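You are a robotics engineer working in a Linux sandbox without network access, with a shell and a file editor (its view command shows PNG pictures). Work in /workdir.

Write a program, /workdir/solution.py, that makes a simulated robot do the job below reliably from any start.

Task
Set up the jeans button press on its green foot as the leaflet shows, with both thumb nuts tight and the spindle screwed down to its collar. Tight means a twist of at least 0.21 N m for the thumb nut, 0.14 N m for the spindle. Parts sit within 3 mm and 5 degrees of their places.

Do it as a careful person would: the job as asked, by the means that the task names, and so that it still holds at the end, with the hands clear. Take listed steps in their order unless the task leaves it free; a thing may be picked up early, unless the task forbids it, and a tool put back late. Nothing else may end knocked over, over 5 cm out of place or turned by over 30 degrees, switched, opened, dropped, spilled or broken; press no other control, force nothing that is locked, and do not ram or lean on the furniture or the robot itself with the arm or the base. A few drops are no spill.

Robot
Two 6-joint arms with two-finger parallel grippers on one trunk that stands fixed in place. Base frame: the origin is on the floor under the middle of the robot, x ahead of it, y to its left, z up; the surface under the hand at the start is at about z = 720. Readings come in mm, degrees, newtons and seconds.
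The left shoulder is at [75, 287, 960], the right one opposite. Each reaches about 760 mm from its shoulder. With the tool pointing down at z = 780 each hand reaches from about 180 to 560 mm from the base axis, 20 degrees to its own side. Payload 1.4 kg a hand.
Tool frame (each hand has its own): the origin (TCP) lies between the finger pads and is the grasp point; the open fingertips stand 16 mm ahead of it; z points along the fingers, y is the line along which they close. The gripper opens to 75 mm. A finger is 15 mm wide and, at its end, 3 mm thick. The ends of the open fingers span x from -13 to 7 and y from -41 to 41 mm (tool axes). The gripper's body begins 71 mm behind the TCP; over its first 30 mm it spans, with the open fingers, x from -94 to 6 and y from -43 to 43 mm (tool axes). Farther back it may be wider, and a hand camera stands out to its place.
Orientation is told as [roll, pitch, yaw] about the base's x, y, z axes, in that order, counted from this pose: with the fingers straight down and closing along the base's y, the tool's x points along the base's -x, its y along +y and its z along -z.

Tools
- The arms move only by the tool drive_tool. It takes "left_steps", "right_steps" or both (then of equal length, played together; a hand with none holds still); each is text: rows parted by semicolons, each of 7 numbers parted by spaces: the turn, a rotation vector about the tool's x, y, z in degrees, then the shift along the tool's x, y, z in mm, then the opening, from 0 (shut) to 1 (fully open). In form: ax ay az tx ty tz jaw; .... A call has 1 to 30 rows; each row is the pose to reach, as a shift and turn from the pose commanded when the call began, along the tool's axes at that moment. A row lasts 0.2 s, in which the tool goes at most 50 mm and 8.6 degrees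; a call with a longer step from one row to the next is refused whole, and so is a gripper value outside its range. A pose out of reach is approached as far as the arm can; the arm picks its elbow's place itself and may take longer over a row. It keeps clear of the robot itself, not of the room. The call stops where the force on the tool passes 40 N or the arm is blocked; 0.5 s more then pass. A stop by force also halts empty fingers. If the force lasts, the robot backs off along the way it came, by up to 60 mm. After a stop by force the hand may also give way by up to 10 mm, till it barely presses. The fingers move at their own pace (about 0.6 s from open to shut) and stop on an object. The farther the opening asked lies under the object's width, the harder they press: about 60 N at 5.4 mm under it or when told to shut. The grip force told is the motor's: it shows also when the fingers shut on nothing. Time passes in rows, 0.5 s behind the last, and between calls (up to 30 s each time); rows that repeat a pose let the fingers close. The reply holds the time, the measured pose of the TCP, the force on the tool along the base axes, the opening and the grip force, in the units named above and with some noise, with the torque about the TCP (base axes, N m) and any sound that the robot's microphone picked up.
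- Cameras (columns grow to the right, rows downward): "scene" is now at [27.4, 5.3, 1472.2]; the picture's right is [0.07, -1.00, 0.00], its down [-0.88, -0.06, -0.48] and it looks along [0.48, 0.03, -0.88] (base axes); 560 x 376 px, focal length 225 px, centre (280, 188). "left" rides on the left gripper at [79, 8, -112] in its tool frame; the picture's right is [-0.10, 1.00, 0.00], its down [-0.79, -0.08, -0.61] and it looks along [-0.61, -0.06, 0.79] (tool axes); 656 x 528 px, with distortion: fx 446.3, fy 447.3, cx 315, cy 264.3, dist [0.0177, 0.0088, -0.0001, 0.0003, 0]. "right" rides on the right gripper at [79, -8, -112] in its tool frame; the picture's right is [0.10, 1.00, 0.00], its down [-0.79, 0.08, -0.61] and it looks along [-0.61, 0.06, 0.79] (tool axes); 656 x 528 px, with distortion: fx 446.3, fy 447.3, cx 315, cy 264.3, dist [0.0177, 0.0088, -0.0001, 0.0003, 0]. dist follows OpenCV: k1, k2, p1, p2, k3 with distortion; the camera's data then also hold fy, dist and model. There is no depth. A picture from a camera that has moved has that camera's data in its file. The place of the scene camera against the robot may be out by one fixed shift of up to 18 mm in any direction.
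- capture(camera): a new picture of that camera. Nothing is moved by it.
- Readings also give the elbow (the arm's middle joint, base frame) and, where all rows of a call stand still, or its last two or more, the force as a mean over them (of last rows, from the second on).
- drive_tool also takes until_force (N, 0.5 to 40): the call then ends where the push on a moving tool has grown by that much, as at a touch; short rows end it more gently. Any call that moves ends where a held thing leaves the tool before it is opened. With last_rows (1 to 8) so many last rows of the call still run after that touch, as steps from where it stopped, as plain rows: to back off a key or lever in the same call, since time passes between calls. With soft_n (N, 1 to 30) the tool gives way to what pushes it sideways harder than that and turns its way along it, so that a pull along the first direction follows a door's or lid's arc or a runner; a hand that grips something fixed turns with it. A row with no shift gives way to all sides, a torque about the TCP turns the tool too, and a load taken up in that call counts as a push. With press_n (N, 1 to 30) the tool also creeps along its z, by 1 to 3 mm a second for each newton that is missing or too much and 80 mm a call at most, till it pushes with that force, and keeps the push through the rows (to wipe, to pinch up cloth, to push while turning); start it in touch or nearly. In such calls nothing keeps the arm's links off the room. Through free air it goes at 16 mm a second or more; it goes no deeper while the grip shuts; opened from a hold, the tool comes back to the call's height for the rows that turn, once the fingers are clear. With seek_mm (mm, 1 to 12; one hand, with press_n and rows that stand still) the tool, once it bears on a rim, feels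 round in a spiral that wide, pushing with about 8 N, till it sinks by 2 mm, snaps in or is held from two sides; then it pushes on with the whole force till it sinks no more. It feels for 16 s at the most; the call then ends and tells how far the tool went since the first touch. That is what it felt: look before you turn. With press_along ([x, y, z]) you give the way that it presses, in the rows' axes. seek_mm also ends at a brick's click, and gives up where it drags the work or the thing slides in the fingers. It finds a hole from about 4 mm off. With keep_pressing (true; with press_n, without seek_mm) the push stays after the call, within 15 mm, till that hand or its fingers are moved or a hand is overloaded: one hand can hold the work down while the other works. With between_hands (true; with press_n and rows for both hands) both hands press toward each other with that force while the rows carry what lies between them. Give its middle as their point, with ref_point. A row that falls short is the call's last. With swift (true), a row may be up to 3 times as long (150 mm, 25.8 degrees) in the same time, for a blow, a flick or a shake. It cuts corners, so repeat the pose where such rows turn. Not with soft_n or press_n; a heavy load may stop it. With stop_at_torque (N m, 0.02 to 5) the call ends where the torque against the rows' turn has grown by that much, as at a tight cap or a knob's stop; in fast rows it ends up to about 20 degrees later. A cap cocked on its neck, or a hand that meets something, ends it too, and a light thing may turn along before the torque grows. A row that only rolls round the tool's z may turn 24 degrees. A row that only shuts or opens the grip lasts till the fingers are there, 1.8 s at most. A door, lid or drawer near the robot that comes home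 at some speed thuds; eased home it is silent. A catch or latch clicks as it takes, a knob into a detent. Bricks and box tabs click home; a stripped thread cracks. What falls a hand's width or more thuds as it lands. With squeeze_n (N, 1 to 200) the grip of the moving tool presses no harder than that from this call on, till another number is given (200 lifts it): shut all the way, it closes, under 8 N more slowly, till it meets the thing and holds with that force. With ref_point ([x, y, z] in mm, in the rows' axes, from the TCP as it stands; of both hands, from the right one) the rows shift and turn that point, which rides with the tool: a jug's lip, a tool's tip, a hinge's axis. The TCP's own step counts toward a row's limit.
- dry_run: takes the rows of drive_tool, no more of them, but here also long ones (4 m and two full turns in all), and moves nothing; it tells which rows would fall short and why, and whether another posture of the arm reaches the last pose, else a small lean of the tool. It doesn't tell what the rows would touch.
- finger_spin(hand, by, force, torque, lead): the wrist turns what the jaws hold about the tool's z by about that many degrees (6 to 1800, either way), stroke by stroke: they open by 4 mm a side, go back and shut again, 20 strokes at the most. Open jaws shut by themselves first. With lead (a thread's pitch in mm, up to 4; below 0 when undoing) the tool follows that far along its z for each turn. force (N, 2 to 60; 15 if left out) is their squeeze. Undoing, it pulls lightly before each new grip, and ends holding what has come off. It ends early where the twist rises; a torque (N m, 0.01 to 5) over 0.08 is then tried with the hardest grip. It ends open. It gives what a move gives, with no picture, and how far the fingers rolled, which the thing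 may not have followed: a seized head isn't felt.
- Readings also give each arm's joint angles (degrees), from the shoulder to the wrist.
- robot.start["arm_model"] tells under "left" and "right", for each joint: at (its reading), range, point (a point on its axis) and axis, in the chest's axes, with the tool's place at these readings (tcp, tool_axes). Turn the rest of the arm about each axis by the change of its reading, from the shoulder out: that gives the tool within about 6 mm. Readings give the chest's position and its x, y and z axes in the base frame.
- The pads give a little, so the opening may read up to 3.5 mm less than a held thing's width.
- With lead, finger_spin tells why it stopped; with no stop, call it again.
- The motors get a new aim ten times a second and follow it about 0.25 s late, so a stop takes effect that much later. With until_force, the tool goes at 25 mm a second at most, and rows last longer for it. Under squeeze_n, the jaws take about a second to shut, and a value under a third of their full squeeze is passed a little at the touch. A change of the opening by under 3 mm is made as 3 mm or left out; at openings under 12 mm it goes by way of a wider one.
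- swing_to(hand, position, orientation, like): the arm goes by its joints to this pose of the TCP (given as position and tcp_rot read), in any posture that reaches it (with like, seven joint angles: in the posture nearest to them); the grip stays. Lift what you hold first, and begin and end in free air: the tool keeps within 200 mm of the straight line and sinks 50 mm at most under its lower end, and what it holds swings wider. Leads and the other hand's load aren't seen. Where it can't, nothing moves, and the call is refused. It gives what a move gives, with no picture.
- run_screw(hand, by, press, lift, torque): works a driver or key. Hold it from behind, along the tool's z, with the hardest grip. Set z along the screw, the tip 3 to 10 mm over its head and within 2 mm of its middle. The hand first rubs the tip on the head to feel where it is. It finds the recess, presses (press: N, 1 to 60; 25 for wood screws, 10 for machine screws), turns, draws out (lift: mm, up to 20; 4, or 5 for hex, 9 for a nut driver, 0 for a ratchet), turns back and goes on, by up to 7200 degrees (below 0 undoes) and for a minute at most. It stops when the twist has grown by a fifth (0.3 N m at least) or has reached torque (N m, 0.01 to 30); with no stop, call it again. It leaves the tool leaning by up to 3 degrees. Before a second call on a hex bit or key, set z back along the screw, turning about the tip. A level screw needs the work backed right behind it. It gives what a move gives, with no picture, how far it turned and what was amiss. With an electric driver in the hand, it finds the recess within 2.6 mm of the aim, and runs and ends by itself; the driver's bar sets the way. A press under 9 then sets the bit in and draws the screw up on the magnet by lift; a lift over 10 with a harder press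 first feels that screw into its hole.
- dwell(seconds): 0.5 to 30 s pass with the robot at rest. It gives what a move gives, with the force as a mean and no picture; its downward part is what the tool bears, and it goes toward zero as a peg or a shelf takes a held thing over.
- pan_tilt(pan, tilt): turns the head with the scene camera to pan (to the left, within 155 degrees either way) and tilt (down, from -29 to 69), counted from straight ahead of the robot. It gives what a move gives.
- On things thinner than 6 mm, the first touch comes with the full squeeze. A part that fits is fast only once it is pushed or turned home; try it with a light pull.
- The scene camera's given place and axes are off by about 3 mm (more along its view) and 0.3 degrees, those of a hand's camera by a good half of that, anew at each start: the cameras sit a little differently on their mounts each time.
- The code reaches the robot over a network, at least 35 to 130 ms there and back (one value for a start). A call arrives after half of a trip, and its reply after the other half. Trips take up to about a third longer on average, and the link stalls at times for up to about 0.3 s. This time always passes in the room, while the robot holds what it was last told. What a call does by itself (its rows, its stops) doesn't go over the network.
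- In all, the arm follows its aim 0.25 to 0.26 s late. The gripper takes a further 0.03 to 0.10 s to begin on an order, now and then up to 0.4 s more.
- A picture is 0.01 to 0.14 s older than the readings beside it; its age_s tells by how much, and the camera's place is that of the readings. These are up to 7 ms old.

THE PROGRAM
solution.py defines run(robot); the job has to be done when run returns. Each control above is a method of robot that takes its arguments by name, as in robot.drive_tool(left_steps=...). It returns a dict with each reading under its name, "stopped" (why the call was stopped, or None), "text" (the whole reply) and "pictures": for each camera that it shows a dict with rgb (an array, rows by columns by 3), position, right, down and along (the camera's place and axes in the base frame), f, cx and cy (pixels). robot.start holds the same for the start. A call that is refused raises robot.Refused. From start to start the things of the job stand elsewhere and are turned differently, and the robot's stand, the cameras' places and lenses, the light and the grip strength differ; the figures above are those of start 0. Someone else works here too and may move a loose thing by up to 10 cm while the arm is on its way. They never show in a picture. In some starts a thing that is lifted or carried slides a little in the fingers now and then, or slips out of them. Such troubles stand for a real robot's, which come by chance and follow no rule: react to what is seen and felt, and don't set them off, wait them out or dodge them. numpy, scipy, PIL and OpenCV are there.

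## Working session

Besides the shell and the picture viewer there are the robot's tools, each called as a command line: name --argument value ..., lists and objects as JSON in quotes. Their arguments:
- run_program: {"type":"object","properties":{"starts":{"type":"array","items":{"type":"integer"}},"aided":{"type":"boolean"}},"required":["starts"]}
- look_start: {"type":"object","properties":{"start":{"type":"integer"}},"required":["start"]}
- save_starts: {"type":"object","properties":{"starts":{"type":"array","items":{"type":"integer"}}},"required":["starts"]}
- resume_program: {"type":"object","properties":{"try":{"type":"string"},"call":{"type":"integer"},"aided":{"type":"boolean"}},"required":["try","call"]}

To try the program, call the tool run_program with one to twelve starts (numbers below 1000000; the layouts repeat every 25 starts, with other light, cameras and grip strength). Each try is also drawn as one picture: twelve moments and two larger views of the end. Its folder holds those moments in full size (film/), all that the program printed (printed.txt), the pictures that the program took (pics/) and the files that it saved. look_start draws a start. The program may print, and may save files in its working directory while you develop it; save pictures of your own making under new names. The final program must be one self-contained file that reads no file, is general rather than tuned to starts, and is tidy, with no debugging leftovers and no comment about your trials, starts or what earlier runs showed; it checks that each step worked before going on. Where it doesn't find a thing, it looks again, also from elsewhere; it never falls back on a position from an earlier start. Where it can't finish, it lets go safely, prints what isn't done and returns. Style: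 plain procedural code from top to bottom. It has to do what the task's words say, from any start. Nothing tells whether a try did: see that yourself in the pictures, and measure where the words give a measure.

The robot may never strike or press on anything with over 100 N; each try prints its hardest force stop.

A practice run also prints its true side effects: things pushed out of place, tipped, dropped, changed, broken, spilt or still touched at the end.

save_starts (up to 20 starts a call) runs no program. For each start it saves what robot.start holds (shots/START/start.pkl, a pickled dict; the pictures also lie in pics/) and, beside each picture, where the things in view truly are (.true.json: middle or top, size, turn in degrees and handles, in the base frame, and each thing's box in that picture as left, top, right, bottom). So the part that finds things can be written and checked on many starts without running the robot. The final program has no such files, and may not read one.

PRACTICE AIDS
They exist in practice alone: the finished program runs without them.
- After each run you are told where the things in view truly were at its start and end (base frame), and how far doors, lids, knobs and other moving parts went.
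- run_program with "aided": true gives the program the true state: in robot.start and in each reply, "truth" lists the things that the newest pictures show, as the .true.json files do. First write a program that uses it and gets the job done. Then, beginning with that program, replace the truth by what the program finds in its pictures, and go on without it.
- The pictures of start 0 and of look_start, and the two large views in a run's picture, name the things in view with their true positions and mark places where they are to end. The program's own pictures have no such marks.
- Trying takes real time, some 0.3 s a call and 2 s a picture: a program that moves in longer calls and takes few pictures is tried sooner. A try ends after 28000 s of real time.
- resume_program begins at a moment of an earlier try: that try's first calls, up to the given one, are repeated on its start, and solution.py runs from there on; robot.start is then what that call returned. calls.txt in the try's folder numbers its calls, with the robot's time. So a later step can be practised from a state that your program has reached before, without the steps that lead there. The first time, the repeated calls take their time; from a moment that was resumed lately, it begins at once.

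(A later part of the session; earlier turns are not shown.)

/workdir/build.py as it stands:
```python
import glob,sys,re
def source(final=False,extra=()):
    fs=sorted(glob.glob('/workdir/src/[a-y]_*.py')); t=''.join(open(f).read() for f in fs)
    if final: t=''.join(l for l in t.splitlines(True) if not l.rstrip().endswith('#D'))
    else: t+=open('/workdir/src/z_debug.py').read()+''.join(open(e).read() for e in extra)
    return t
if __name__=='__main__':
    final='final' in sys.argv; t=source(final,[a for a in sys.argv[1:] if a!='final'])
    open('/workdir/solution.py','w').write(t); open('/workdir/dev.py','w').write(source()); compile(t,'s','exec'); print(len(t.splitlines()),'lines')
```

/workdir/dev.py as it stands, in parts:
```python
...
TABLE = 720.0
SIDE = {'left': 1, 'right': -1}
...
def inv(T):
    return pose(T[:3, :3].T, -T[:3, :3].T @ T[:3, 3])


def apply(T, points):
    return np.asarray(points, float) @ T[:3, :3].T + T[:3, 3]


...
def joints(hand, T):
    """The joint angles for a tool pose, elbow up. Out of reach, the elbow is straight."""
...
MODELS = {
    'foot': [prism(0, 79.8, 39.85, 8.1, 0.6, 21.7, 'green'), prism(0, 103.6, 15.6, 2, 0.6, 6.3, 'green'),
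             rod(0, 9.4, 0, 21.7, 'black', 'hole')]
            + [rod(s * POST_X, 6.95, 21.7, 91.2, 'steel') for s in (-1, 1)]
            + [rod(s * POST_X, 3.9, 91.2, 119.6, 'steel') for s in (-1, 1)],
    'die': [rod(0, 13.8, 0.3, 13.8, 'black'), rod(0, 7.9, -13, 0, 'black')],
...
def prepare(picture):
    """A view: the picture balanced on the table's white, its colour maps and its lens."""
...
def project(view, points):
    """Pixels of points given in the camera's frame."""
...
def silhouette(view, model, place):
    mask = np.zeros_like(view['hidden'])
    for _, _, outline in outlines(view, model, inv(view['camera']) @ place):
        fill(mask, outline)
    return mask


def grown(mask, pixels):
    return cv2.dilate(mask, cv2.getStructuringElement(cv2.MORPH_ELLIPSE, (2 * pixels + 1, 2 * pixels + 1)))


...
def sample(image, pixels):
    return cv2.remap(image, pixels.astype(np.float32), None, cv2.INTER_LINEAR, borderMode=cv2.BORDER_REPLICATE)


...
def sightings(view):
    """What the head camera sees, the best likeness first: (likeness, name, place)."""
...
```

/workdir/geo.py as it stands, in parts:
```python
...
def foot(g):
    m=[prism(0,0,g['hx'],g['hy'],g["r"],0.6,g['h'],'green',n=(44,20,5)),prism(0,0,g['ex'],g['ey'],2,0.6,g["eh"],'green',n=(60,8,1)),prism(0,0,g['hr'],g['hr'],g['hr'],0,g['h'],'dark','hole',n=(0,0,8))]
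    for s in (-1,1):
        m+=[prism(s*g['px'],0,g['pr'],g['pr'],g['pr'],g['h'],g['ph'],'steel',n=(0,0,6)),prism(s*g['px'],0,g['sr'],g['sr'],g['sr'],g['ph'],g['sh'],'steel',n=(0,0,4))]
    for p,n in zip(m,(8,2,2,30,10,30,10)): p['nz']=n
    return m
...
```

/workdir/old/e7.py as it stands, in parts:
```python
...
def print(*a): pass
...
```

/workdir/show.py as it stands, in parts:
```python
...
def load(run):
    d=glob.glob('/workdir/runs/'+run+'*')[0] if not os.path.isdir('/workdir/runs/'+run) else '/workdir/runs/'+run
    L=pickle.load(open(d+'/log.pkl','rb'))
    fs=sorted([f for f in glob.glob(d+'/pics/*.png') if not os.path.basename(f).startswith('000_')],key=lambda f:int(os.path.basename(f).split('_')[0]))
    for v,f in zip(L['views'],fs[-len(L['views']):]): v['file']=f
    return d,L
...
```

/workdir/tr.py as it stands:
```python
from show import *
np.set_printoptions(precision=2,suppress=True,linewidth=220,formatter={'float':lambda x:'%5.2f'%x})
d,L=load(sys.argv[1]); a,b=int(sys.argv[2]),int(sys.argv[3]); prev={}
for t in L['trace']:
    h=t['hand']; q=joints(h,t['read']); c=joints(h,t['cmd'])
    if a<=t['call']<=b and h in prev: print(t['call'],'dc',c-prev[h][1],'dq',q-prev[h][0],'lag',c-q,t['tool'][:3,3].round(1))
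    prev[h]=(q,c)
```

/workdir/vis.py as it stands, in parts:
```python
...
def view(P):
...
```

run_program --starts '[0]' --aided true

```text
start 0: the program ran to its end; ended at 184 s after 113 calls; force stops 0; side effects: none; picture: runs/013_start0/film.png
truly, at the start (base frame, mm): cup die middle [437.0, -98.0, 756.0], turned -97.0 degrees; punch plate middle [431.0, 342.0, 743.0], turned -79.0 degrees; bridge middle [257.0, 10.0, 733.0], turned 108.0 degrees; spring sleeve middle [541.0, 149.0, 738.0], turned 28.0 degrees; spring sleeve middle [396.0, 216.0, 738.0], turned -64.0 degrees; thumb nut middle [375.0, -266.0, 728.0], turned -21.0 degrees; thumb nut middle [299.0, -253.0, 728.0], turned 111.0 degrees; spindle middle [426.0, -183.0, 765.0], turned -97.0 degrees; die block middle [431.0, -143.0, 738.0], turned -97.0 degrees; scrap tray middle [417.0, -425.0, 737.0], turned -90.0 degrees; plate rest middle [431.0, 342.0, 731.0], turned -79.0 degrees
truly, at the end (base frame, mm): cup die middle [417.0, 50.0, 742.0], turned -40.0 degrees; punch plate middle [431.0, 342.0, 743.0], turned -79.0 degrees; bridge middle [257.0, 10.0, 733.0], turned 108.0 degrees; spring sleeve middle [417.0, -2.0, 760.0], turned -3.0 degrees; spring sleeve middle [396.0, 216.0, 738.0], turned -64.0 degrees; thumb nut middle [375.0, -266.0, 728.0], turned -21.0 degrees; thumb nut middle [299.0, -253.0, 728.0], turned 111.0 degrees; spindle middle [425.0, -183.0, 765.0], turned -96.0 degrees; clamp nut middle [407.0, -650.0, 869.0], turned -90.0 degrees; grader lid middle [407.0, -650.0, 844.0], turned -90.0 degrees; plate rest middle [431.0, 342.0, 731.0], turned -79.0 degrees; red sieve middle [407.0, -650.0, 822.0], turned -90.0 degrees; scrap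 tray middle [417.0, -425.0, 737.0], turned -90.0 degrees; cracked sieve middle [407.0, -650.0, 801.0], turned -90.0 degrees; blue sieve middle [407.0, -650.0, 780.0], turned -90.0 degrees; green sieve middle [407.0, -650.0, 759.0], turned -90.0 degrees
14.])), ('sleeve', 0.9, array([532., 155.])), ('sleeve', 0.88, array([385., 222.])), ('nut', 0.9, array([ 289., -249.])), ('nut', 0.89, array([ 365., -264.])), ('full block', 0.88, array([ 419., -140.])), ('plate on rest', 0.91, array([417., 346.]))]
[77 121] plan sleeve {'ease': 0.87, 'hand': 'left', 'tilt': 30, 'yaw': 340.0, 'seat_yaw': 320.76}
[80 127]   locate sleeve 0.89 0.88 135 [529.  156.2 719. ] [-2.6  0.7 -1.   0.  -0.1 -0. ]
[83 132]   locate sleeve 0.91 0.76 99 [528.  157.5 718.9] [-0.9  1.3 -0.1 -0.  -0.1  0. ]
[86 135]     settled 1 [-0.2  0.7  0.6] 0.28
[87 137]   gripped 25.2 12.3 [-0.2  1.  -0.1 -0.3 -0.  -0.1]
[90 140]   in hand sleeve 0.8 92 [ 0.5  1.8 -0.9  0.1 -0.4 -0. ] y 0.7
[93 144]   in hand sleeve 0.79 91 [ 0.  -0.1 -0.1 -0.1  0.  -0. ] y 0.6
[93 144]   press 0.73 80 [ 0.1 -0.5 -0.1 -0.   0.   0. ]
[97 148]     settled 4 [-1.  -0.4 -0.3] 0.38
[99 149]   in hand sleeve 0.77 89 [ 0.  -0.  -0.  -0.1 -0.  -0. ] y 0.6
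[99 149]   press 0.83 93 [-0.7  0.1 -0.2 -0.   0.   0. ]
[99 149]     settled 0 [ 0.3 -0.4  0.5] 0.35
[100 151]   lowered, left 2.7 [-0.5 -1.2] [2.3, -2.6, 1.0] 
[101 152]     settled 1 [0.4 0.5 0.6] 0.58
[102 154]   lowered, left 56.8 [ 2.9 -0.6] [1.9, -3.1, 0.1] stopped in row 9 (left hand): the force on the tool changed 
[103 165]   seek [ -0.7  -0.4 -15.1] 
[104 167]   lowered, left 38.0 [4.1 2. ] [0.0, 0.0, 1.0] stopped in row 2 (left hand): the force on the tool changed 
[105 173]   seek [ -1.   -1.4 -40.1] 
[106 174]   lowered, left 0.1 [ 2.  -0.4] [-2.6, 2.7, 3.2] 
Traceback (most recent call last):
  File "solution.py", line 1169, in g
    try: f(Spy(robot))
         ~^^^^^^^^^^^^
  File "solution.py", line 1131, in run
    put_on('sleeve', flat(x, 0, FOOT_TOP), (104, 74))
    ~~~~~~^^^^^^^^^^^^^^^^^^^^^^^^^^^^^^^^^^^^^^^^^^^
  File "solution.py", line 1094, in put_on
    plan = take(name, foot_place() @ seat, rises[0])
  File "solution.py", line 1017, in take
    survey()
    ~~~~~~^^
  File "solution.py", line 931, in survey
    park(hand)
    ~~~~^^^^^^
  File "solution.py", line 762, in park
    travel(hand, rest, z=CLEAR_Z + 45)
    ~~~~~~^^^^^^^^^^^^^^^^^^^^^^^^^^^^
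  File "solution.py", line 755, in travel
    glide(hand, path, gap)
    ~~~~~^^^^^^^^^^^^^^^^^
  File "solution.py", line 695, in glide
    raise Trouble('the %s hand was stopped: %s' % (hand, stopped))
<run_path>.Trouble: the left hand was stopped: stopped in row 15 (left hand): the arm was blocked; the commanded pose is now the measured one
```

```bash
cd /workdir && python3 tr.py 013 100 114; tail -12 runs/013_start0/calls.txt; python3 - <<'E'
from show import *
d,L=load('013')
for t in L['trace'][-12:]: print(t['call'],t['hand'],joints(t['hand'],t['read']),t['F'],t['T'],t['gap'],t['grip'],t['text'][:200])
E
```

```text
100 dc [ 0.22  2.59  4.61 -6.99 -0.93  0.21] dq [-0.05  2.08  3.61 -6.07 -0.24  0.14] lag [ 4.08  1.33  2.56 -1.34  0.24  0.81] [402.60  2.20 858.70]
101 dc [ 0.11  0.35  0.00 -0.08  1.02  0.15] dq [-0.09  0.20  0.18 -0.21  0.81  0.15] lag [ 4.28  1.48  2.37 -1.20  0.45  0.80] [403.20  3.70 856.50]
102 dc [-0.11  8.13  5.72 -14.15 -1.24 -0.56] dq [ 0.22  2.07  1.37 -3.72 -0.23 -0.01] lag [ 3.94  7.55  6.73 -11.63 -0.56  0.25] [405.90  2.80 838.80]
103 dc [-3.94 -7.55 -6.73 11.63  0.56 -0.25] dq [-0.27  2.14  0.10 -1.26  0.48  0.03] lag [ 0.27 -2.14 -0.10  1.26 -0.48 -0.03] [405.20  2.40 823.70]
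104 dc [ 3.94  7.55  6.73 -11.63 -0.56  0.27] dq [ 2.07 -1.01  3.64 -5.04 -4.31  0.51] lag [ 2.14  6.42  3.00 -5.33  3.27 -0.27] [407.20  5.50 820.00]
105 dc [-2.14 -6.42 -3.00  5.33 -3.27  0.27] dq [-0.18  5.43  1.79 -6.83 -0.08  0.13] lag [ 0.18 -5.43 -1.79  6.83  0.08 -0.13] [406.20  4.10 779.90]
106 dc [-1.83  6.71  0.60 -4.61  4.29 -0.64] dq [-1.49  0.31 -0.64  0.90  3.50 -0.19] lag [-0.16  0.97 -0.56  1.32  0.87 -0.59] [405.10  3.00 779.10]
107 dc [ 0.00  0.00  0.00  0.00  0.00  0.00] dq [ 0.01 -0.00  0.00 -0.00 -0.06 -0.09] lag [-0.18  0.97 -0.56  1.32  0.93 -0.50] [405.10  3.00 779.10]
108 dc [ 0.00 -4.74 -1.32  4.65 -0.00 -0.00] dq [-0.04 -2.65 -1.50  5.43  0.37 -0.17] lag [-0.14 -1.11 -0.38  0.54  0.56 -0.33] [402.80  6.10 798.90]
111 dc [ 3.91 -10.62 -14.16 26.00 -0.01  0.65] dq [ 3.22 -10.84 -13.54 25.60 -0.05  0.46] lag [ 0.55 -0.89 -1.01  0.94  0.60 -0.14] [413.90 28.90 919.10]
113 dc [71.92 -21.38  5.69 45.28 -2.32 -12.08] dq [68.27 -20.16  3.94 42.95 -0.78 -11.47] lag [ 4.20 -2.11  0.74  3.27 -0.94 -0.75] [270.30 433.90 1003.70]
102 154.3 s drive_tool
103 164.6 s drive_tool
104 167.1 s drive_tool
105 172.8 s drive_tool
106 173.7 s drive_tool
107 174.9 s drive_tool
108 176.2 s drive_tool
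109 177.3 s dwell
110 177.4 s capture
111 179.2 s drive_tool
112 180.0 s swing_to
113 183.8 s drive_tool
97 left [-42.1  26.1  95.7  25.2   0.1  -3. ] [-3.5, 2.7, -1.1] [-0.04, -0.03, -0.09] 25.2 12.3 
100 left [-42.1  28.2  99.3  19.1  -0.2  -2.8] [2.3, -2.6, 1.0] [0.08, 0.03, 0.0] 25.2 13.4 
101 left [-42.2  28.4  99.5  18.9   0.6  -2.7] [-0.8, 0.5, 1.6] [0.02, 0.02, -0.05] 25.2 12.4 
102 left [-42.   30.5 100.9  15.2   0.4  -2.7] [1.9, -3.1, 0.1] [0.08, -0.04, 0.05] 25.2 12.3 
103 left [-42.2  32.6 101.   13.9   0.9  -2.7] [1.2, -1.0, -2.5] [0.04, 0.06, -0.04] 24.7 8.8 
104 left [-40.2  31.6 104.6   8.9  -3.4  -2.2] [0.0, 0.0, 1.0] [-0.08, -0.06, -0.01] 24.3 15.6 
105 left [-40.3  37.  106.4   2.   -3.5  -2. ] [-0.1, -0.2, 0.8] [0.07, 0.03, -0.01] 24.3 16.2 
106 left [-41.8  37.4 105.8   2.9   0.   -2.2] [-2.6, 2.7, 3.2] [-0.14, 0.04, -0.02] 24.3 16.1 
107 left [-41.8  37.4 105.8   2.9  -0.1  -2.3] [-2.7, 2.2, 1.3] [-0.14, 0.02, 0.0] 31.3 0.1 
108 left [-41.9  34.7 104.3   8.4   0.3  -2.5] [2.9, -1.7, -2.7] [-0.1, 0.08, -0.02] 31.3 0.1 
111 left [-38.6  23.9  90.7  34.    0.3  -2. ] [-1.3, -0.8, -1.5] [-0.07, -0.04, -0.03] 31.3 0.1 
113 left [ 29.6   3.7  94.7  76.9  -0.5 -13.5] [0.1, -0.7, 0.0] [0.03, 0.01, 0.0] 31.3 0.0 
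```

View /workdir/runs/013_start0/film.png

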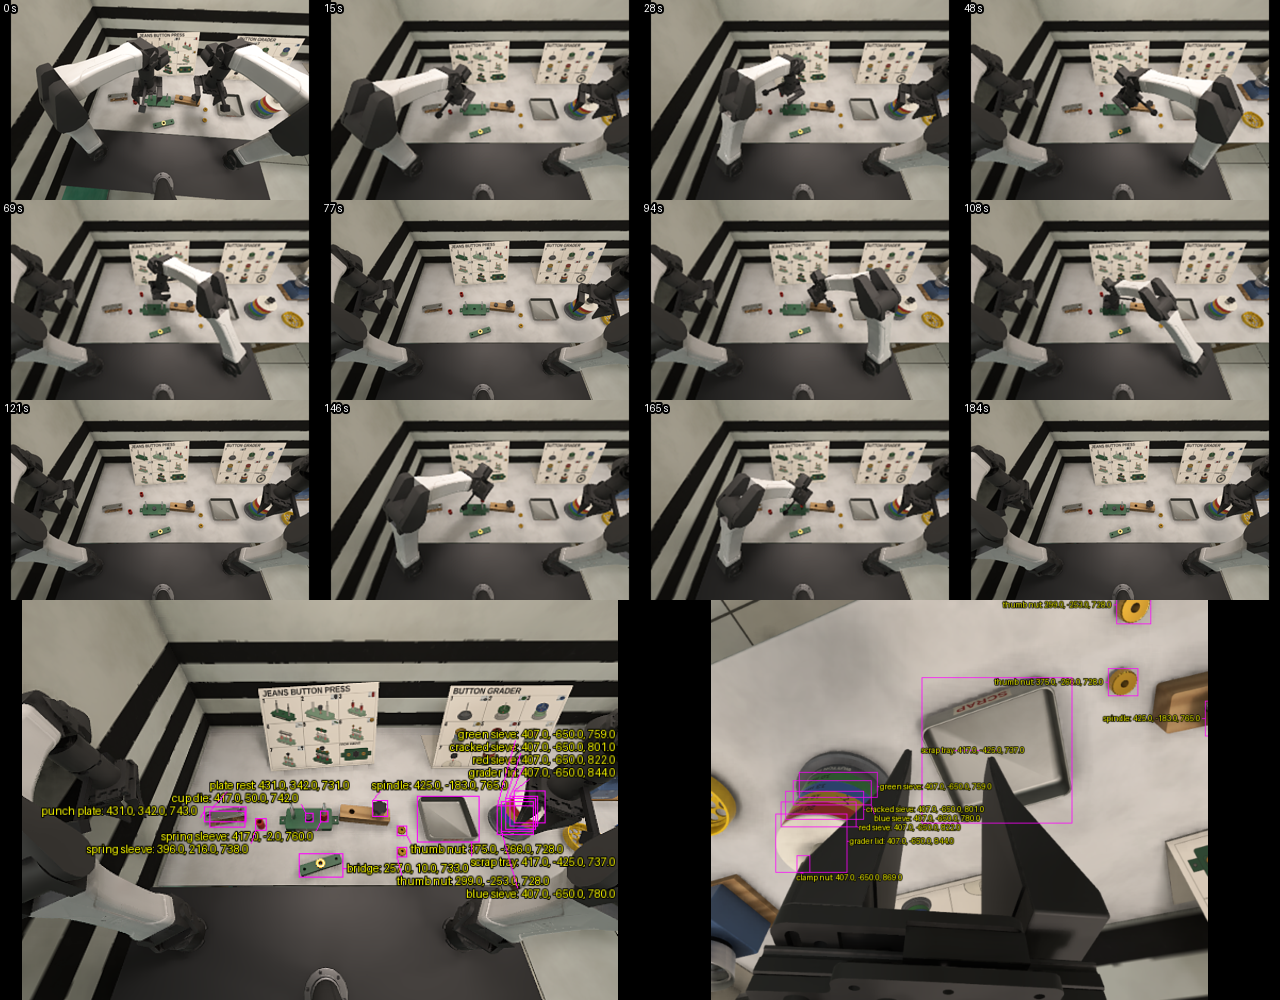

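```bash
cd /workdir && python3 - <<'E'
from show import *
s=pickle.load(open('shots/0/start.pkl','rb'))
for h in SIDE:
    m=s['arm_model'][h]; print(h,[(j['at'],j['range']) for j in (m['joints'] if 'joints' in m else m)])
d,L=load('013')
for t in L['trace']:
    lag=joints(t['hand'],t['cmd'])-joints(t['hand'],t['read'])
    if t['call']<100 and (abs(lag[0])>1 or t['call']<8): print(t['call'],t['hand'],joints(t['hand'],t['read']),lag,t['F'],t['text'][:200])
E
```

```text
Traceback (most recent call last):
  File "<stdin>", line 4, in <module>
TypeError: string indices must be integers, not 'str'
```

```bash
cd /workdir && python3 - <<'E'
from show import *
s=pickle.load(open('shots/0/start.pkl','rb'))
print(str(s['arm_model'])[:1700])
d,L=load('013')
for t in L['trace']:
    lag=joints(t['hand'],t['cmd'])-joints(t['hand'],t['read'])
    if t['call']<100 and (abs(lag[0])>1 or t['call']<8): print(t['call'],t['hand'],joints(t['hand'],t['read']),lag,t['F'],t['text'][:200])
E
```

```text
{'left': {'at': [41.95, 12.36, 0.01, 88.14, 78.45, 90.59, 41.66], 'range': [[-148.0, 173.0], [-88.0, 118.0], [0.0, 0.0], [2.0, 175.0], [-88.0, 88.0], [2.0, 178.0], [-118.0, 118.0]], 'point': [[60.0, 300.0, -40.9], [74.9, 286.6, 0.0], [74.9, 286.6, 0.0], [116.9, 248.8, 257.9], [304.2, 80.5, 272.2], [334.6, 53.2, 199.0], [305.9, 79.4, 163.0]], 'axis': [[0.0, 0.0, -1.0], [0.6685, 0.7438, 0.0], [0.0, 0.0, 0.0], [0.6685, 0.7438, 0.0], [0.6685, 0.7438, 0.0], [0.7436, -0.6683, 0.0184], [-0.0206, 0.0046, 0.9998]], 'slides': [False, False, False, False, False, False, False], 'tcp': [264.6, 79.1, 31.1], 'tool_axes': [[-0.9998, 0.0049, -0.0206], [0.005, 1.0, -0.0045], [0.0206, -0.0046, -0.9998]]}, 'right': {'at': [25.16, 5.57, 0.0, 96.09, 77.61, 89.2, 25.15], 'range': [[-148.0, 173.0], [-88.0, 118.0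], [0.0, 0.0], [2.0, 175.0], [-88.0, 88.0], [2.0, 178.0], [-118.0, 118.0]], 'point': [[60.0, -300.0, -40.9], [78.1, -291.5, 0.0], [78.1, -291.5, 0.0], [101.3, -280.6, 262.8], [329.5, -173.4, 272.0], [366.1, -156.3, 198.5], [330.5, -172.4, 162.7]], 'axis': [[0.0, 0.0, 1.0], [-0.4251, 0.9052, 0.0], [0.0, 0.0, 0.0], [-0.4251, 0.9052, 0.0], [-0.4251, 0.9052, 0.0], [-0.9051, -0.425, -0.0127], [0.0056, 0.018, -0.9998]], 'slides': [False, False, False, False, False, False, False], 'tcp': [287.2, -170.1, 31.5], 'tool_axes': [[-1.0, -0.0002, -0.0056], [-0.0003, 0.9998, 0.018], [0.0056, 0.018, -0.9998]]}}
2 left [ 31.8   1.2  95.9  82.5  -1.7 -10.4] [ 3.  -0.4  0.6  0.3  1.2  0.4] [8.6, -3.5, 3.3] 
4 right [-34.8   1.5  95.2  82.1  -0.1   9.8] [-0.  -0.6  0.1  0.7 -0.5  0.2] [3.5, -1.2, 3.0] 
7 left [-33.9  11.  107.3  46.9   0.4  -0.6] [-0.   0.7 -0.1 -0.2  0.3  0.2] [2.5, -0.9, 2.3] 
25 left [ 31.1   2.5  94.   80.   -3.2 -14.7] [ 3.7 -0.8  1.2  0.3  1.8  0.4] [7.4, -7.2, 1.4] 
78 left [-21.   45.5  58.1  65.9  -1.2  -7.4] [ 4.6  0.7  3.4 -2.1  1.3  0.2] [-10.1, 4.0, -1.6] 
81 left [-19.9  40.   93.   12.4  -2.8  -6.5] [ 4.7  1.2  3.1 -1.7  0.5 -0. ] [-0.4, -0.5, 1.7] 
84 left [-17.8  42.4  96.2   7.4  -2.7  -6.8] [ 5.   1.4  2.8 -1.2  1.3 -0.8] [0.8, -1.4, 2.3] 
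85 left [-17.8  45.   96.4   5.4  -2.6  -6.9] [ 5.2  1.3  2.8 -1.6  1.3 -1.1] [0.1, -0.3, 1.6] 
86 left [-17.5  45.4  96.4   4.8  -2.4  -7.1] [ 5.2  1.3  2.9 -1.9  1.1 -1.1] [2.8, -1.4, -0.6] 
87 left [-17.5  45.5  96.5   4.5  -2.4  -7.1] [ 5.1  1.3  2.8 -1.6  1.  -1.1] [-0.7, -0.3, 1.5] 
88 left [-17.3  43.   94.5   8.5  -2.3  -7.5] [ 4.9 -0.8  2.5 -1.1  1.  -0.8] [6.6, -2.4, -2.7] 
91 left [-42.6  25.7  95.6  25.    0.3  -3.1] [ 4.1  1.   2.1 -0.5  0.8  0.7] [5.0, -1.8, 1.7] 
94 left [-42.3  26.2  95.5  25.3   0.   -2.9] [ 4.4  1.   1.8 -0.5  0.   0.9] [-4.2, 3.2, -0.1] 
95 left [-41.9  26.   95.7  24.7   0.   -2.7] [ 4.4 -0.4  2.5 -1.  -0.1  0.7] [1.5, -2.9, 0.2] 
96 left [-41.7  26.1  95.8  25.   -0.2  -3.6] [ 4.3  0.8  2.5 -0.3  0.1  0.4] [-1.0, 0.4, -0.1] 
97 left [-42.1  26.1  95.7  25.2   0.1  -3. ] [ 3.8  0.8  1.6 -0.4  0.9  0.7] [-3.5, 2.7, -1.1] 
```

```bash
cd /workdir
cat >> src/d_survey.py <<'E'

CELL = 5.0
MAP_CORNER, MAP_SIZE = np.array([0.0, -900.0]), (200, 360)


def cells(points):
    return np.clip(np.round((points[..., :2] - MAP_CORNER) / CELL).astype(int), 0, np.array(MAP_SIZE) - 1)


def map_surroundings(view, known):
    """Distance maps to the low and to the tall things that are no part of the job: trays, cards and walls."""
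    grey = view['rgb'].mean(2)
    lines = cv2.morphologyEx(grey, cv2.MORPH_BLACKHAT, np.ones((5, 5), np.uint8)) > 7
    bare = (grey > 105) & (np.ptp(view['rgb'], axis=2) < 22) & ~lines
    for model, place in known:
        bare |= grown(silhouette(view, model, place), 5) > 0
    bare = cv2.morphologyEx(bare.astype(np.uint8), cv2.MORPH_OPEN, np.ones((9, 9), np.uint8))
    ground = np.c_[np.indices(MAP_SIZE).reshape(2, -1).T * CELL + MAP_CORNER, np.full(np.prod(MAP_SIZE), TABLE)]
    free = sample(bare, project(view, apply(inv(view['camera']), ground)).reshape(*MAP_SIZE, 2))
    own = [place[:2, 3] for _, place in known] + [(x, y) for x in (0, 300) for y in (-400, 400)]
    cv2.fillConvexPoly(free, cv2.convexHull(cells(np.array(own))[:, ::-1].astype(np.int32)), 1)
    labels = cv2.connectedComponents(free, connectivity=4)[1]
    _, labels, stats, _ = cv2.connectedComponentsWithStats((labels != labels[tuple(cells(known[0][1][:2, 3]))]).astype(np.uint8))
    tall = (stats[:, 2:4].max(1) * CELL > 300)[labels] & (labels > 0)
    return [cv2.distanceTransform((~mask).astype(np.uint8), cv2.DIST_L2, 5) * CELL for mask in (labels > 0, tall)]

E
python3 build.py; cat > t_map.py <<'E'
from dev import *
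ims=[]
for s in (0,1,3,5,8,10):
    L=pickle.load(open(f'runs/006_start{s}/log.pkl','rb')); r=L[1][2]; V=prepare(r['pictures']['scene']); S=[x for x in sightings(V)][:8]
    S=sorted(S,key=lambda x:x[1]!='foot'); low,tall=map_surroundings(V,[(MODELS[n],T) for l,n,T in S if l>0.8])
    ground = np.c_[np.indices(MAP_SIZE).reshape(2, -1).T * CELL + MAP_CORNER, np.full(np.prod(MAP_SIZE), TABLE)]
    im=sample(V['rgb'], project(V, apply(inv(V['camera']), ground)).reshape(*MAP_SIZE, 2))[:,:,::-1].clip(0,255)
    im[tall==0]*=[.6,.6,1.2]; im[(low==0)&(tall>0)]*=[1.3,.7,.5]; ims.append(im[::-1,::-1].clip(0,255).astype(np.uint8))
cv2.imwrite('v/a.png',cv2.resize(np.vstack([np.hstack(ims[i:i+2]) for i in (0,2,4)]),None,fx=2,fy=2))
E
python3 t_map.py
```

```text
1199 lines
```

View /workdir/v/a.png

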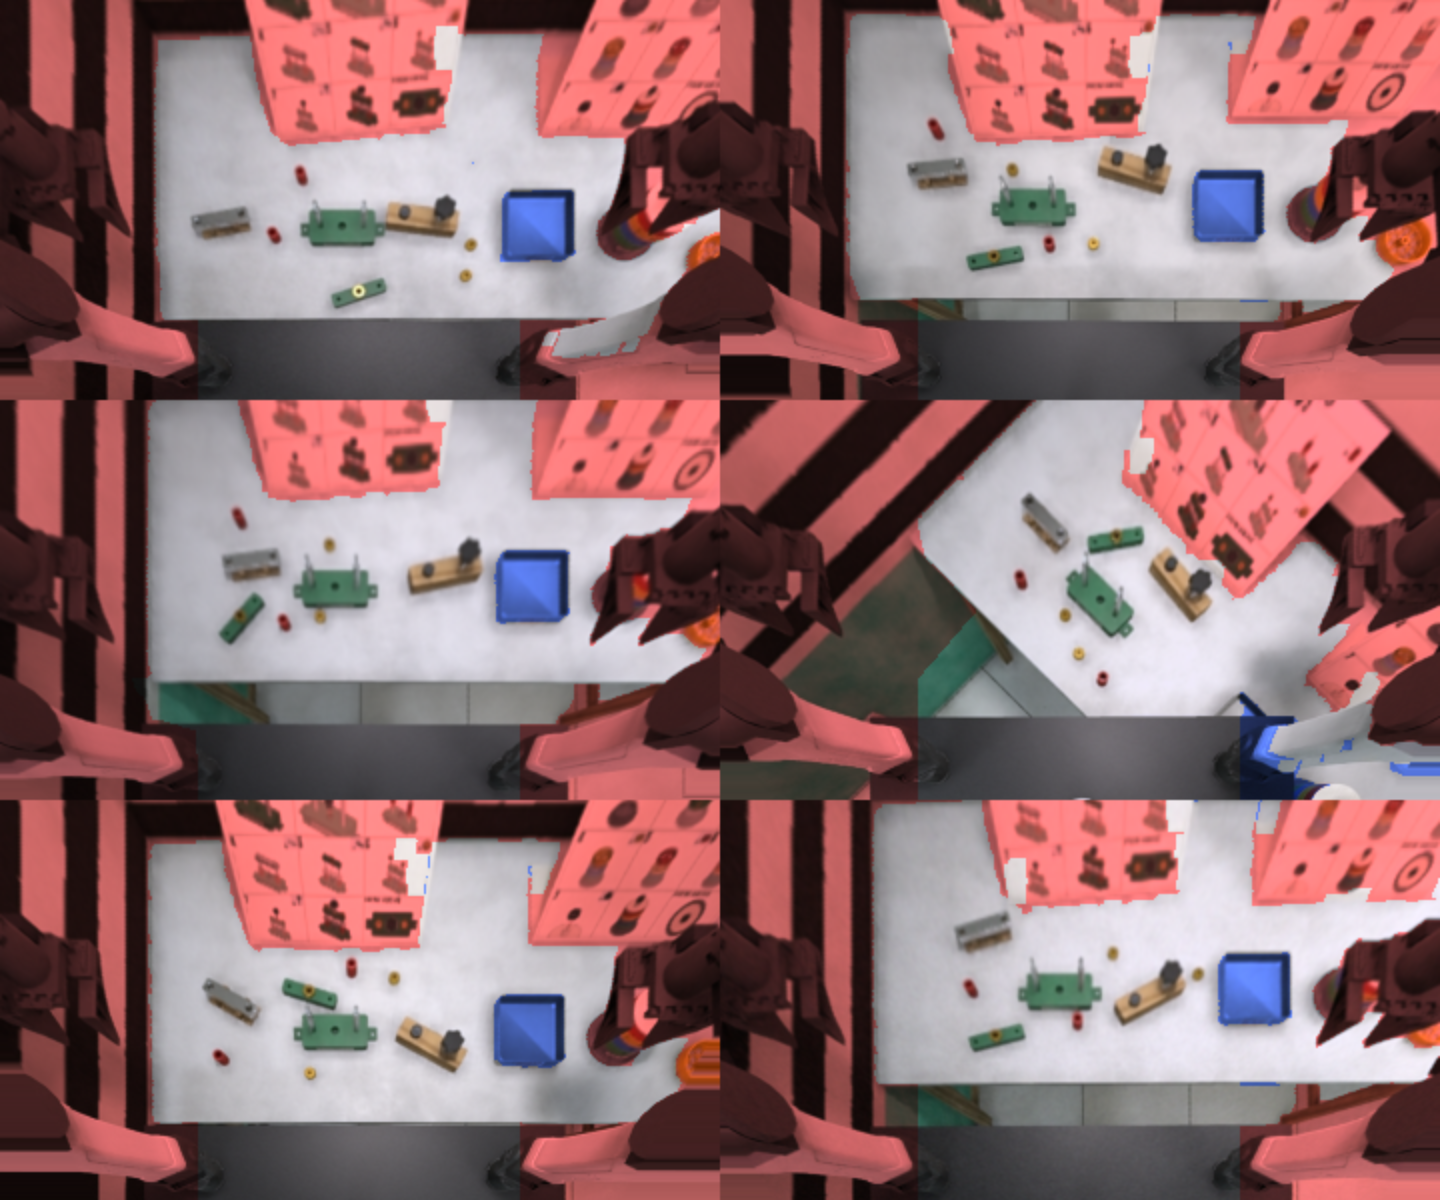

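```bash
cd /workdir; wc -l src/*.py; cat build.py sub.py
```

```text
  138 src/a_base.py
   64 src/b_models.py
  268 src/c_vision.py
   68 src/d_survey.py
   90 src/e_calib.py
  166 src/f_motion.py
  135 src/g_plan.py
  233 src/h_task.py
   37 src/z_debug.py
 1199 total
import glob,sys,re
def source(final=False,extra=()):
    fs=sorted(glob.glob('/workdir/src/[a-y]_*.py')); t=''.join(open(f).read() for f in fs)
    if final: t=''.join(l for l in t.splitlines(True) if not l.rstrip().endswith('#D'))
    else: t+=open('/workdir/src/z_debug.py').read()+''.join(open(e).read() for e in extra)
    return t
if __name__=='__main__':
    final='final' in sys.argv; t=source(final,[a for a in sys.argv[1:] if a!='final'])
    open('/workdir/solution.py','w').write(t); open('/workdir/dev.py','w').write(source()); compile(t,'s','exec'); print(len(t.splitlines()),'lines')
def sub(f,a,b,n=1):
    f='/workdir/src/'+f if '/' not in f else f
    s=open(f).read(); assert a in s,(f,a); open(f,'w').write(s.replace(a,b) if n==0 else s.replace(a,b,n))
```

```bash
cd /workdir; cat src/a_base.py src/b_models.py
```

```text
"""Sets up the jeans button press in the leaflet's order.

The head camera finds the parts. Each hand camera is calibrated on the fixed foot and then
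measures the parts on the table, in the fingers and on the press by fitting their edges.
Lengths are in mm, angles in degrees, poses are 4 x 4 matrices.
"""
import cv2
import numpy as np
from scipy.spatial.transform import Rotation

TABLE = 720.0
SIDE = {'left': 1, 'right': -1}
STATE = {}


class Trouble(Exception):
    """A step has not worked."""


# ---------------------------------------------------------------- poses

def turn(vector):
    return Rotation.from_rotvec(vector, degrees=True).as_matrix()


def about(axis, angle):
    c, s = np.cos(np.radians(angle)), np.sin(np.radians(angle))
    i, j = (axis + 1) % 3, (axis + 2) % 3
    R = np.eye(3)
    R[i, i], R[i, j], R[j, i], R[j, j] = c, -s, s, c
    return R


def pose(R, p):
    T = np.eye(4)
    T[:3, :3], T[:3, 3] = R, p
    return T


def flat(x=0.0, y=0.0, z=0.0, yaw=0.0):
    return pose(about(2, yaw), [x, y, z])


def inv(T):
    return pose(T[:3, :3].T, -T[:3, :3].T @ T[:3, 3])


def apply(T, points):
    return np.asarray(points, float) @ T[:3, :3].T + T[:3, 3]


def twist(x):
    return pose(turn(x[3:]), x[:3])


def untwist(T):
    return np.r_[T[:3, 3], Rotation.from_matrix(T[:3, :3]).as_rotvec(degrees=True)]


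def yaw_of(T):
    return np.degrees(np.arctan2(-T[0, 1], T[1, 1]))


def lean_of(T):
    return np.degrees(np.arccos(np.clip(T[2, 2], -1, 1)))


def wrap(angle, period=360):
    return (angle + period / 2) % period - period / 2


def apart(A, B):
    return np.hypot(*(A[:2, 3] - B[:2, 3]))


# ---------------------------------------------------------------- the arms

DOWN = np.diag([-1.0, 1.0, -1.0])
WRIST_TO_TCP = np.array([44.0, 0.0, 166.3])
UPPER_ARM = 264.0
FOREARM = np.array([245.0, 0.0, 60.0])
WRIST_LINK = 74.0
JOINT_LOW = np.array([-140, -60, 24, -80, -80, -112])
JOINT_HIGH = np.array([140, 110, 168, 80, 80, 112])


def arm_base(hand):
    return np.array([60.0, 300.0 * SIDE[hand], 960.0])


def heading(hand, point):
    way = point[:2] - arm_base(hand)[:2]
    return np.degrees(np.arctan2(way[1], way[0]))


def aim(yaw, tilt):
    """The tool's axes with the fingers pointing down and leaning by tilt toward yaw."""
    return about(2, yaw) @ about(1, -tilt) @ DOWN


def chain(hand, q):
    """The tool's pose, and each joint's axis and a point on it."""
    R1 = about(2, q[0])
    shoulder = arm_base(hand) + R1 @ [20, 0, 0]
    elbow = shoulder + R1 @ about(1, q[1]) @ [0, 0, UPPER_ARM]
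    knuckle = elbow + R1 @ about(1, q[1] + q[2] - 90) @ FOREARM
    R4 = R1 @ about(1, q[1] + q[2] + q[3] - 180)
    wrist = knuckle - R4[:, 2] * WRIST_LINK
    R5 = R4 @ about(0, q[4])
    R = R5 @ about(2, q[5]) @ DOWN
    axes = np.array([R1[:, 2], R1[:, 1], R1[:, 1], R1[:, 1], R4[:, 0], R5[:, 2]])
    points = np.array([arm_base(hand), shoulder, elbow, knuckle, wrist, wrist])
    return pose(R, wrist + R @ WRIST_TO_TCP), axes, points


def joints(hand, T):
    """The joint angles for a tool pose, elbow up. Out of reach, the elbow is straight."""
    wrist = T[:3, 3] - T[:3, :3] @ WRIST_TO_TCP - arm_base(hand)
    q0 = np.degrees(np.arctan2(wrist[1], wrist[0]))
    M = about(2, -q0) @ T[:3, :3] @ DOWN
    pitch = np.arctan2(M[0, 2], M[2, 2])
    out = np.hypot(wrist[0], wrist[1]) + WRIST_LINK * np.sin(pitch) - 20
    up = wrist[2] + WRIST_LINK * np.cos(pitch)
    length = np.linalg.norm(FOREARM)
    bend = np.arccos(np.clip((out ** 2 + up ** 2 - UPPER_ARM ** 2 - length ** 2) / (2 * UPPER_ARM * length), -1, 1))
    q1 = np.arctan2(out, up) - np.arctan2(length * np.sin(bend), UPPER_ARM + length * np.cos(bend))
    q2 = bend + np.arctan2(FOREARM[2], FOREARM[0])
    roll = np.arcsin(np.clip(-M[1, 2], -1, 1))
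    return np.r_[q0, np.degrees([q1, q2, pitch + np.pi - q1 - q2, roll, np.arctan2(M[1, 0], M[1, 1])])]


def room(hand, T):
    """How many degrees the tightest joint has to spare at this true tool pose."""
    q = joints(hand, T) - STATE['errors'][OFFSETS[hand]]
    if joints(hand, T)[2] < 15:
        return -20.0
    return min((q - JOINT_LOW).min(), (JOINT_HIGH - q).min())


# ---------------------------------------------------------------- shapes of the parts

def prism(x, half_x, half_y, radius, z0, z1, colour, kind='solid', lobes=0.0):
    """An upright prism with rounded corners. Its kind is 'solid', 'hole' or 'cover' (edges unused)."""
    core = np.array([half_x - radius, half_y - radius], float)
    count = int(np.clip(round(radius * 1.1), 2, 18))
    bow = (np.arange(count) + 0.5) / count * np.pi / 2
    bow = np.c_[np.cos(bow), np.sin(bow)]
    rim, out = [], []
    for quarter in range(4):
        a, b = core if quarter % 2 == 0 else core[::-1]
        n = int(round(b / 1.6))
        side = np.c_[np.full(n, a + radius), ((np.arange(n) + 0.5) / max(n, 1) * 2 - 1) * b]
        R = about(2, 90 * quarter)[:2, :2]
        rim.append(np.r_[side, [a, b] + radius * bow] @ R.T)
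        out.append(np.r_[np.tile([1.0, 0.0], (n, 1)), bow] @ R.T)
    rim, out = np.vstack(rim), np.vstack(out)
    if lobes:
        rim = rim - out * lobes * (1 - np.cos(6 * np.arctan2(rim[:, 1:], rim[:, :1]))) / 2
        out = (np.roll(rim, -1, 0) - np.roll(rim, 1, 0))[:, ::-1] * [1, -1]
        out /= np.linalg.norm(out, axis=1, keepdims=True)
    return dict(at=np.array([x, 0.0]), core=core, radius=radius, z=(z0, z1), colour=colour, kind=kind,
                rim=rim + [x, 0], out=out, lobes=lobes)


def rod(x, radius, z0, z1, colour, kind='solid', lobes=0.0):
    return prism(x, radius, radius, radius, z0, z1, colour, kind, lobes)


def moved(model, x, z):
    return [dict(p, at=p['at'] + [x, 0], rim=p['rim'] + [x, 0], z=(p['z'][0] + z, p['z'][1] + z)) for p in model]


POST_X, FOOT_TOP, POST_TOP, STUD_TOP = 52.0, 22.0, 92.0, 120.0
DIE_X, SPINDLE_X, BLOCK_TOP, COLLAR_Z, REST_TOP = -45.0, 40.0, 36.0, 48.0, 22.0
MODELS = {
    'foot': [prism(0, 79.8, 39.85, 8.1, 0.6, 21.7, 'green'), prism(0, 103.6, 15.6, 2, 0.6, 6.3, 'green'),
             rod(0, 9.4, 0, 21.7, 'black', 'hole')]
            + [rod(s * POST_X, 6.95, 21.7, 91.2, 'steel') for s in (-1, 1)]
            + [rod(s * POST_X, 3.9, 91.2, 119.6, 'steel') for s in (-1, 1)],
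    'die': [rod(0, 13.8, 0.3, 13.8, 'black'), rod(0, 7.9, -13, 0, 'black')],
    'sleeve': [rod(0, 12.85, 0.4, 35.7, 'red'), rod(0, 7.8, 0, 35.7, 'black', 'hole')],
    'plate': [prism(0, 67.8, 15.85, 5.3, 0.3, 13.7, 'steel'), rod(0, 9, -12, 0, 'black', 'cover')]
             + [rod(s * POST_X, 8.5, 0, 13.7, 'steel', 'hole') for s in (-1, 1)],
    'bridge': [prism(0, 67.8, 15.85, 6.2, 0.4, 15.7, 'green'), rod(0, 11, 15.7, 22.5, 'brass', 'cover'),
               rod(0, 13.9, 22.5, 25.8, 'brass'), rod(0, 7, 0, 25.8, 'black', 'hole')]
              + [rod(s * POST_X, 5, 0, 15.7, 'black', 'hole') for s in (-1, 1)],
    'nut': [rod(0, 13.8, 1, 15.7, 'brass'), rod(0, 4.3, 0, 15.7, 'black', 'hole')],
    'spindle': [rod(0, 5.7, -44, 0, 'steel'), rod(0, 10.9, 0.2, 5.8, 'steel'), rod(0, 7, 5.8, 23, 'steel'),
                rod(0, 24.8, 23.3, 38.7, 'black', lobes=5)],
    'block': [prism(0, 84.8, 24.8, 3.9, 0.5, 35.7, 'wood')],
    'rest': [prism(0, 59.8, 24.8, 1, 0.3, 4.8, 'wood')] + [prism(s * 30, 6, 22, 1, 4.8, 22, 'wood') for s in (-1, 1)],
    'tray': [prism(0, 80, 80, 8, 0, 35, 'steel')],
}
MODELS['block with spindle'] = MODELS['block'] + moved(MODELS['spindle'], SPINDLE_X, COLLAR_Z)
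MODELS['full block'] = MODELS['block with spindle'] + moved(MODELS['die'][:1], DIE_X, BLOCK_TOP)
MODELS['plate on rest'] = MODELS['rest'] + moved(MODELS['plate'], 0, REST_TOP)

# Top and side colours, in a picture where the table is 170.
PAINT = {'green': ((58, 104, 76), (40, 76, 54)), 'red': ((140, 42, 42), (112, 26, 26)),
         'brass': ((185, 138, 50), (135, 98, 36)), 'wood': ((165, 122, 78), (122, 86, 52)),
         'steel': ((108, 108, 110), (100, 100, 100)), 'black': ((56, 56, 58), (36, 36, 38))}
```

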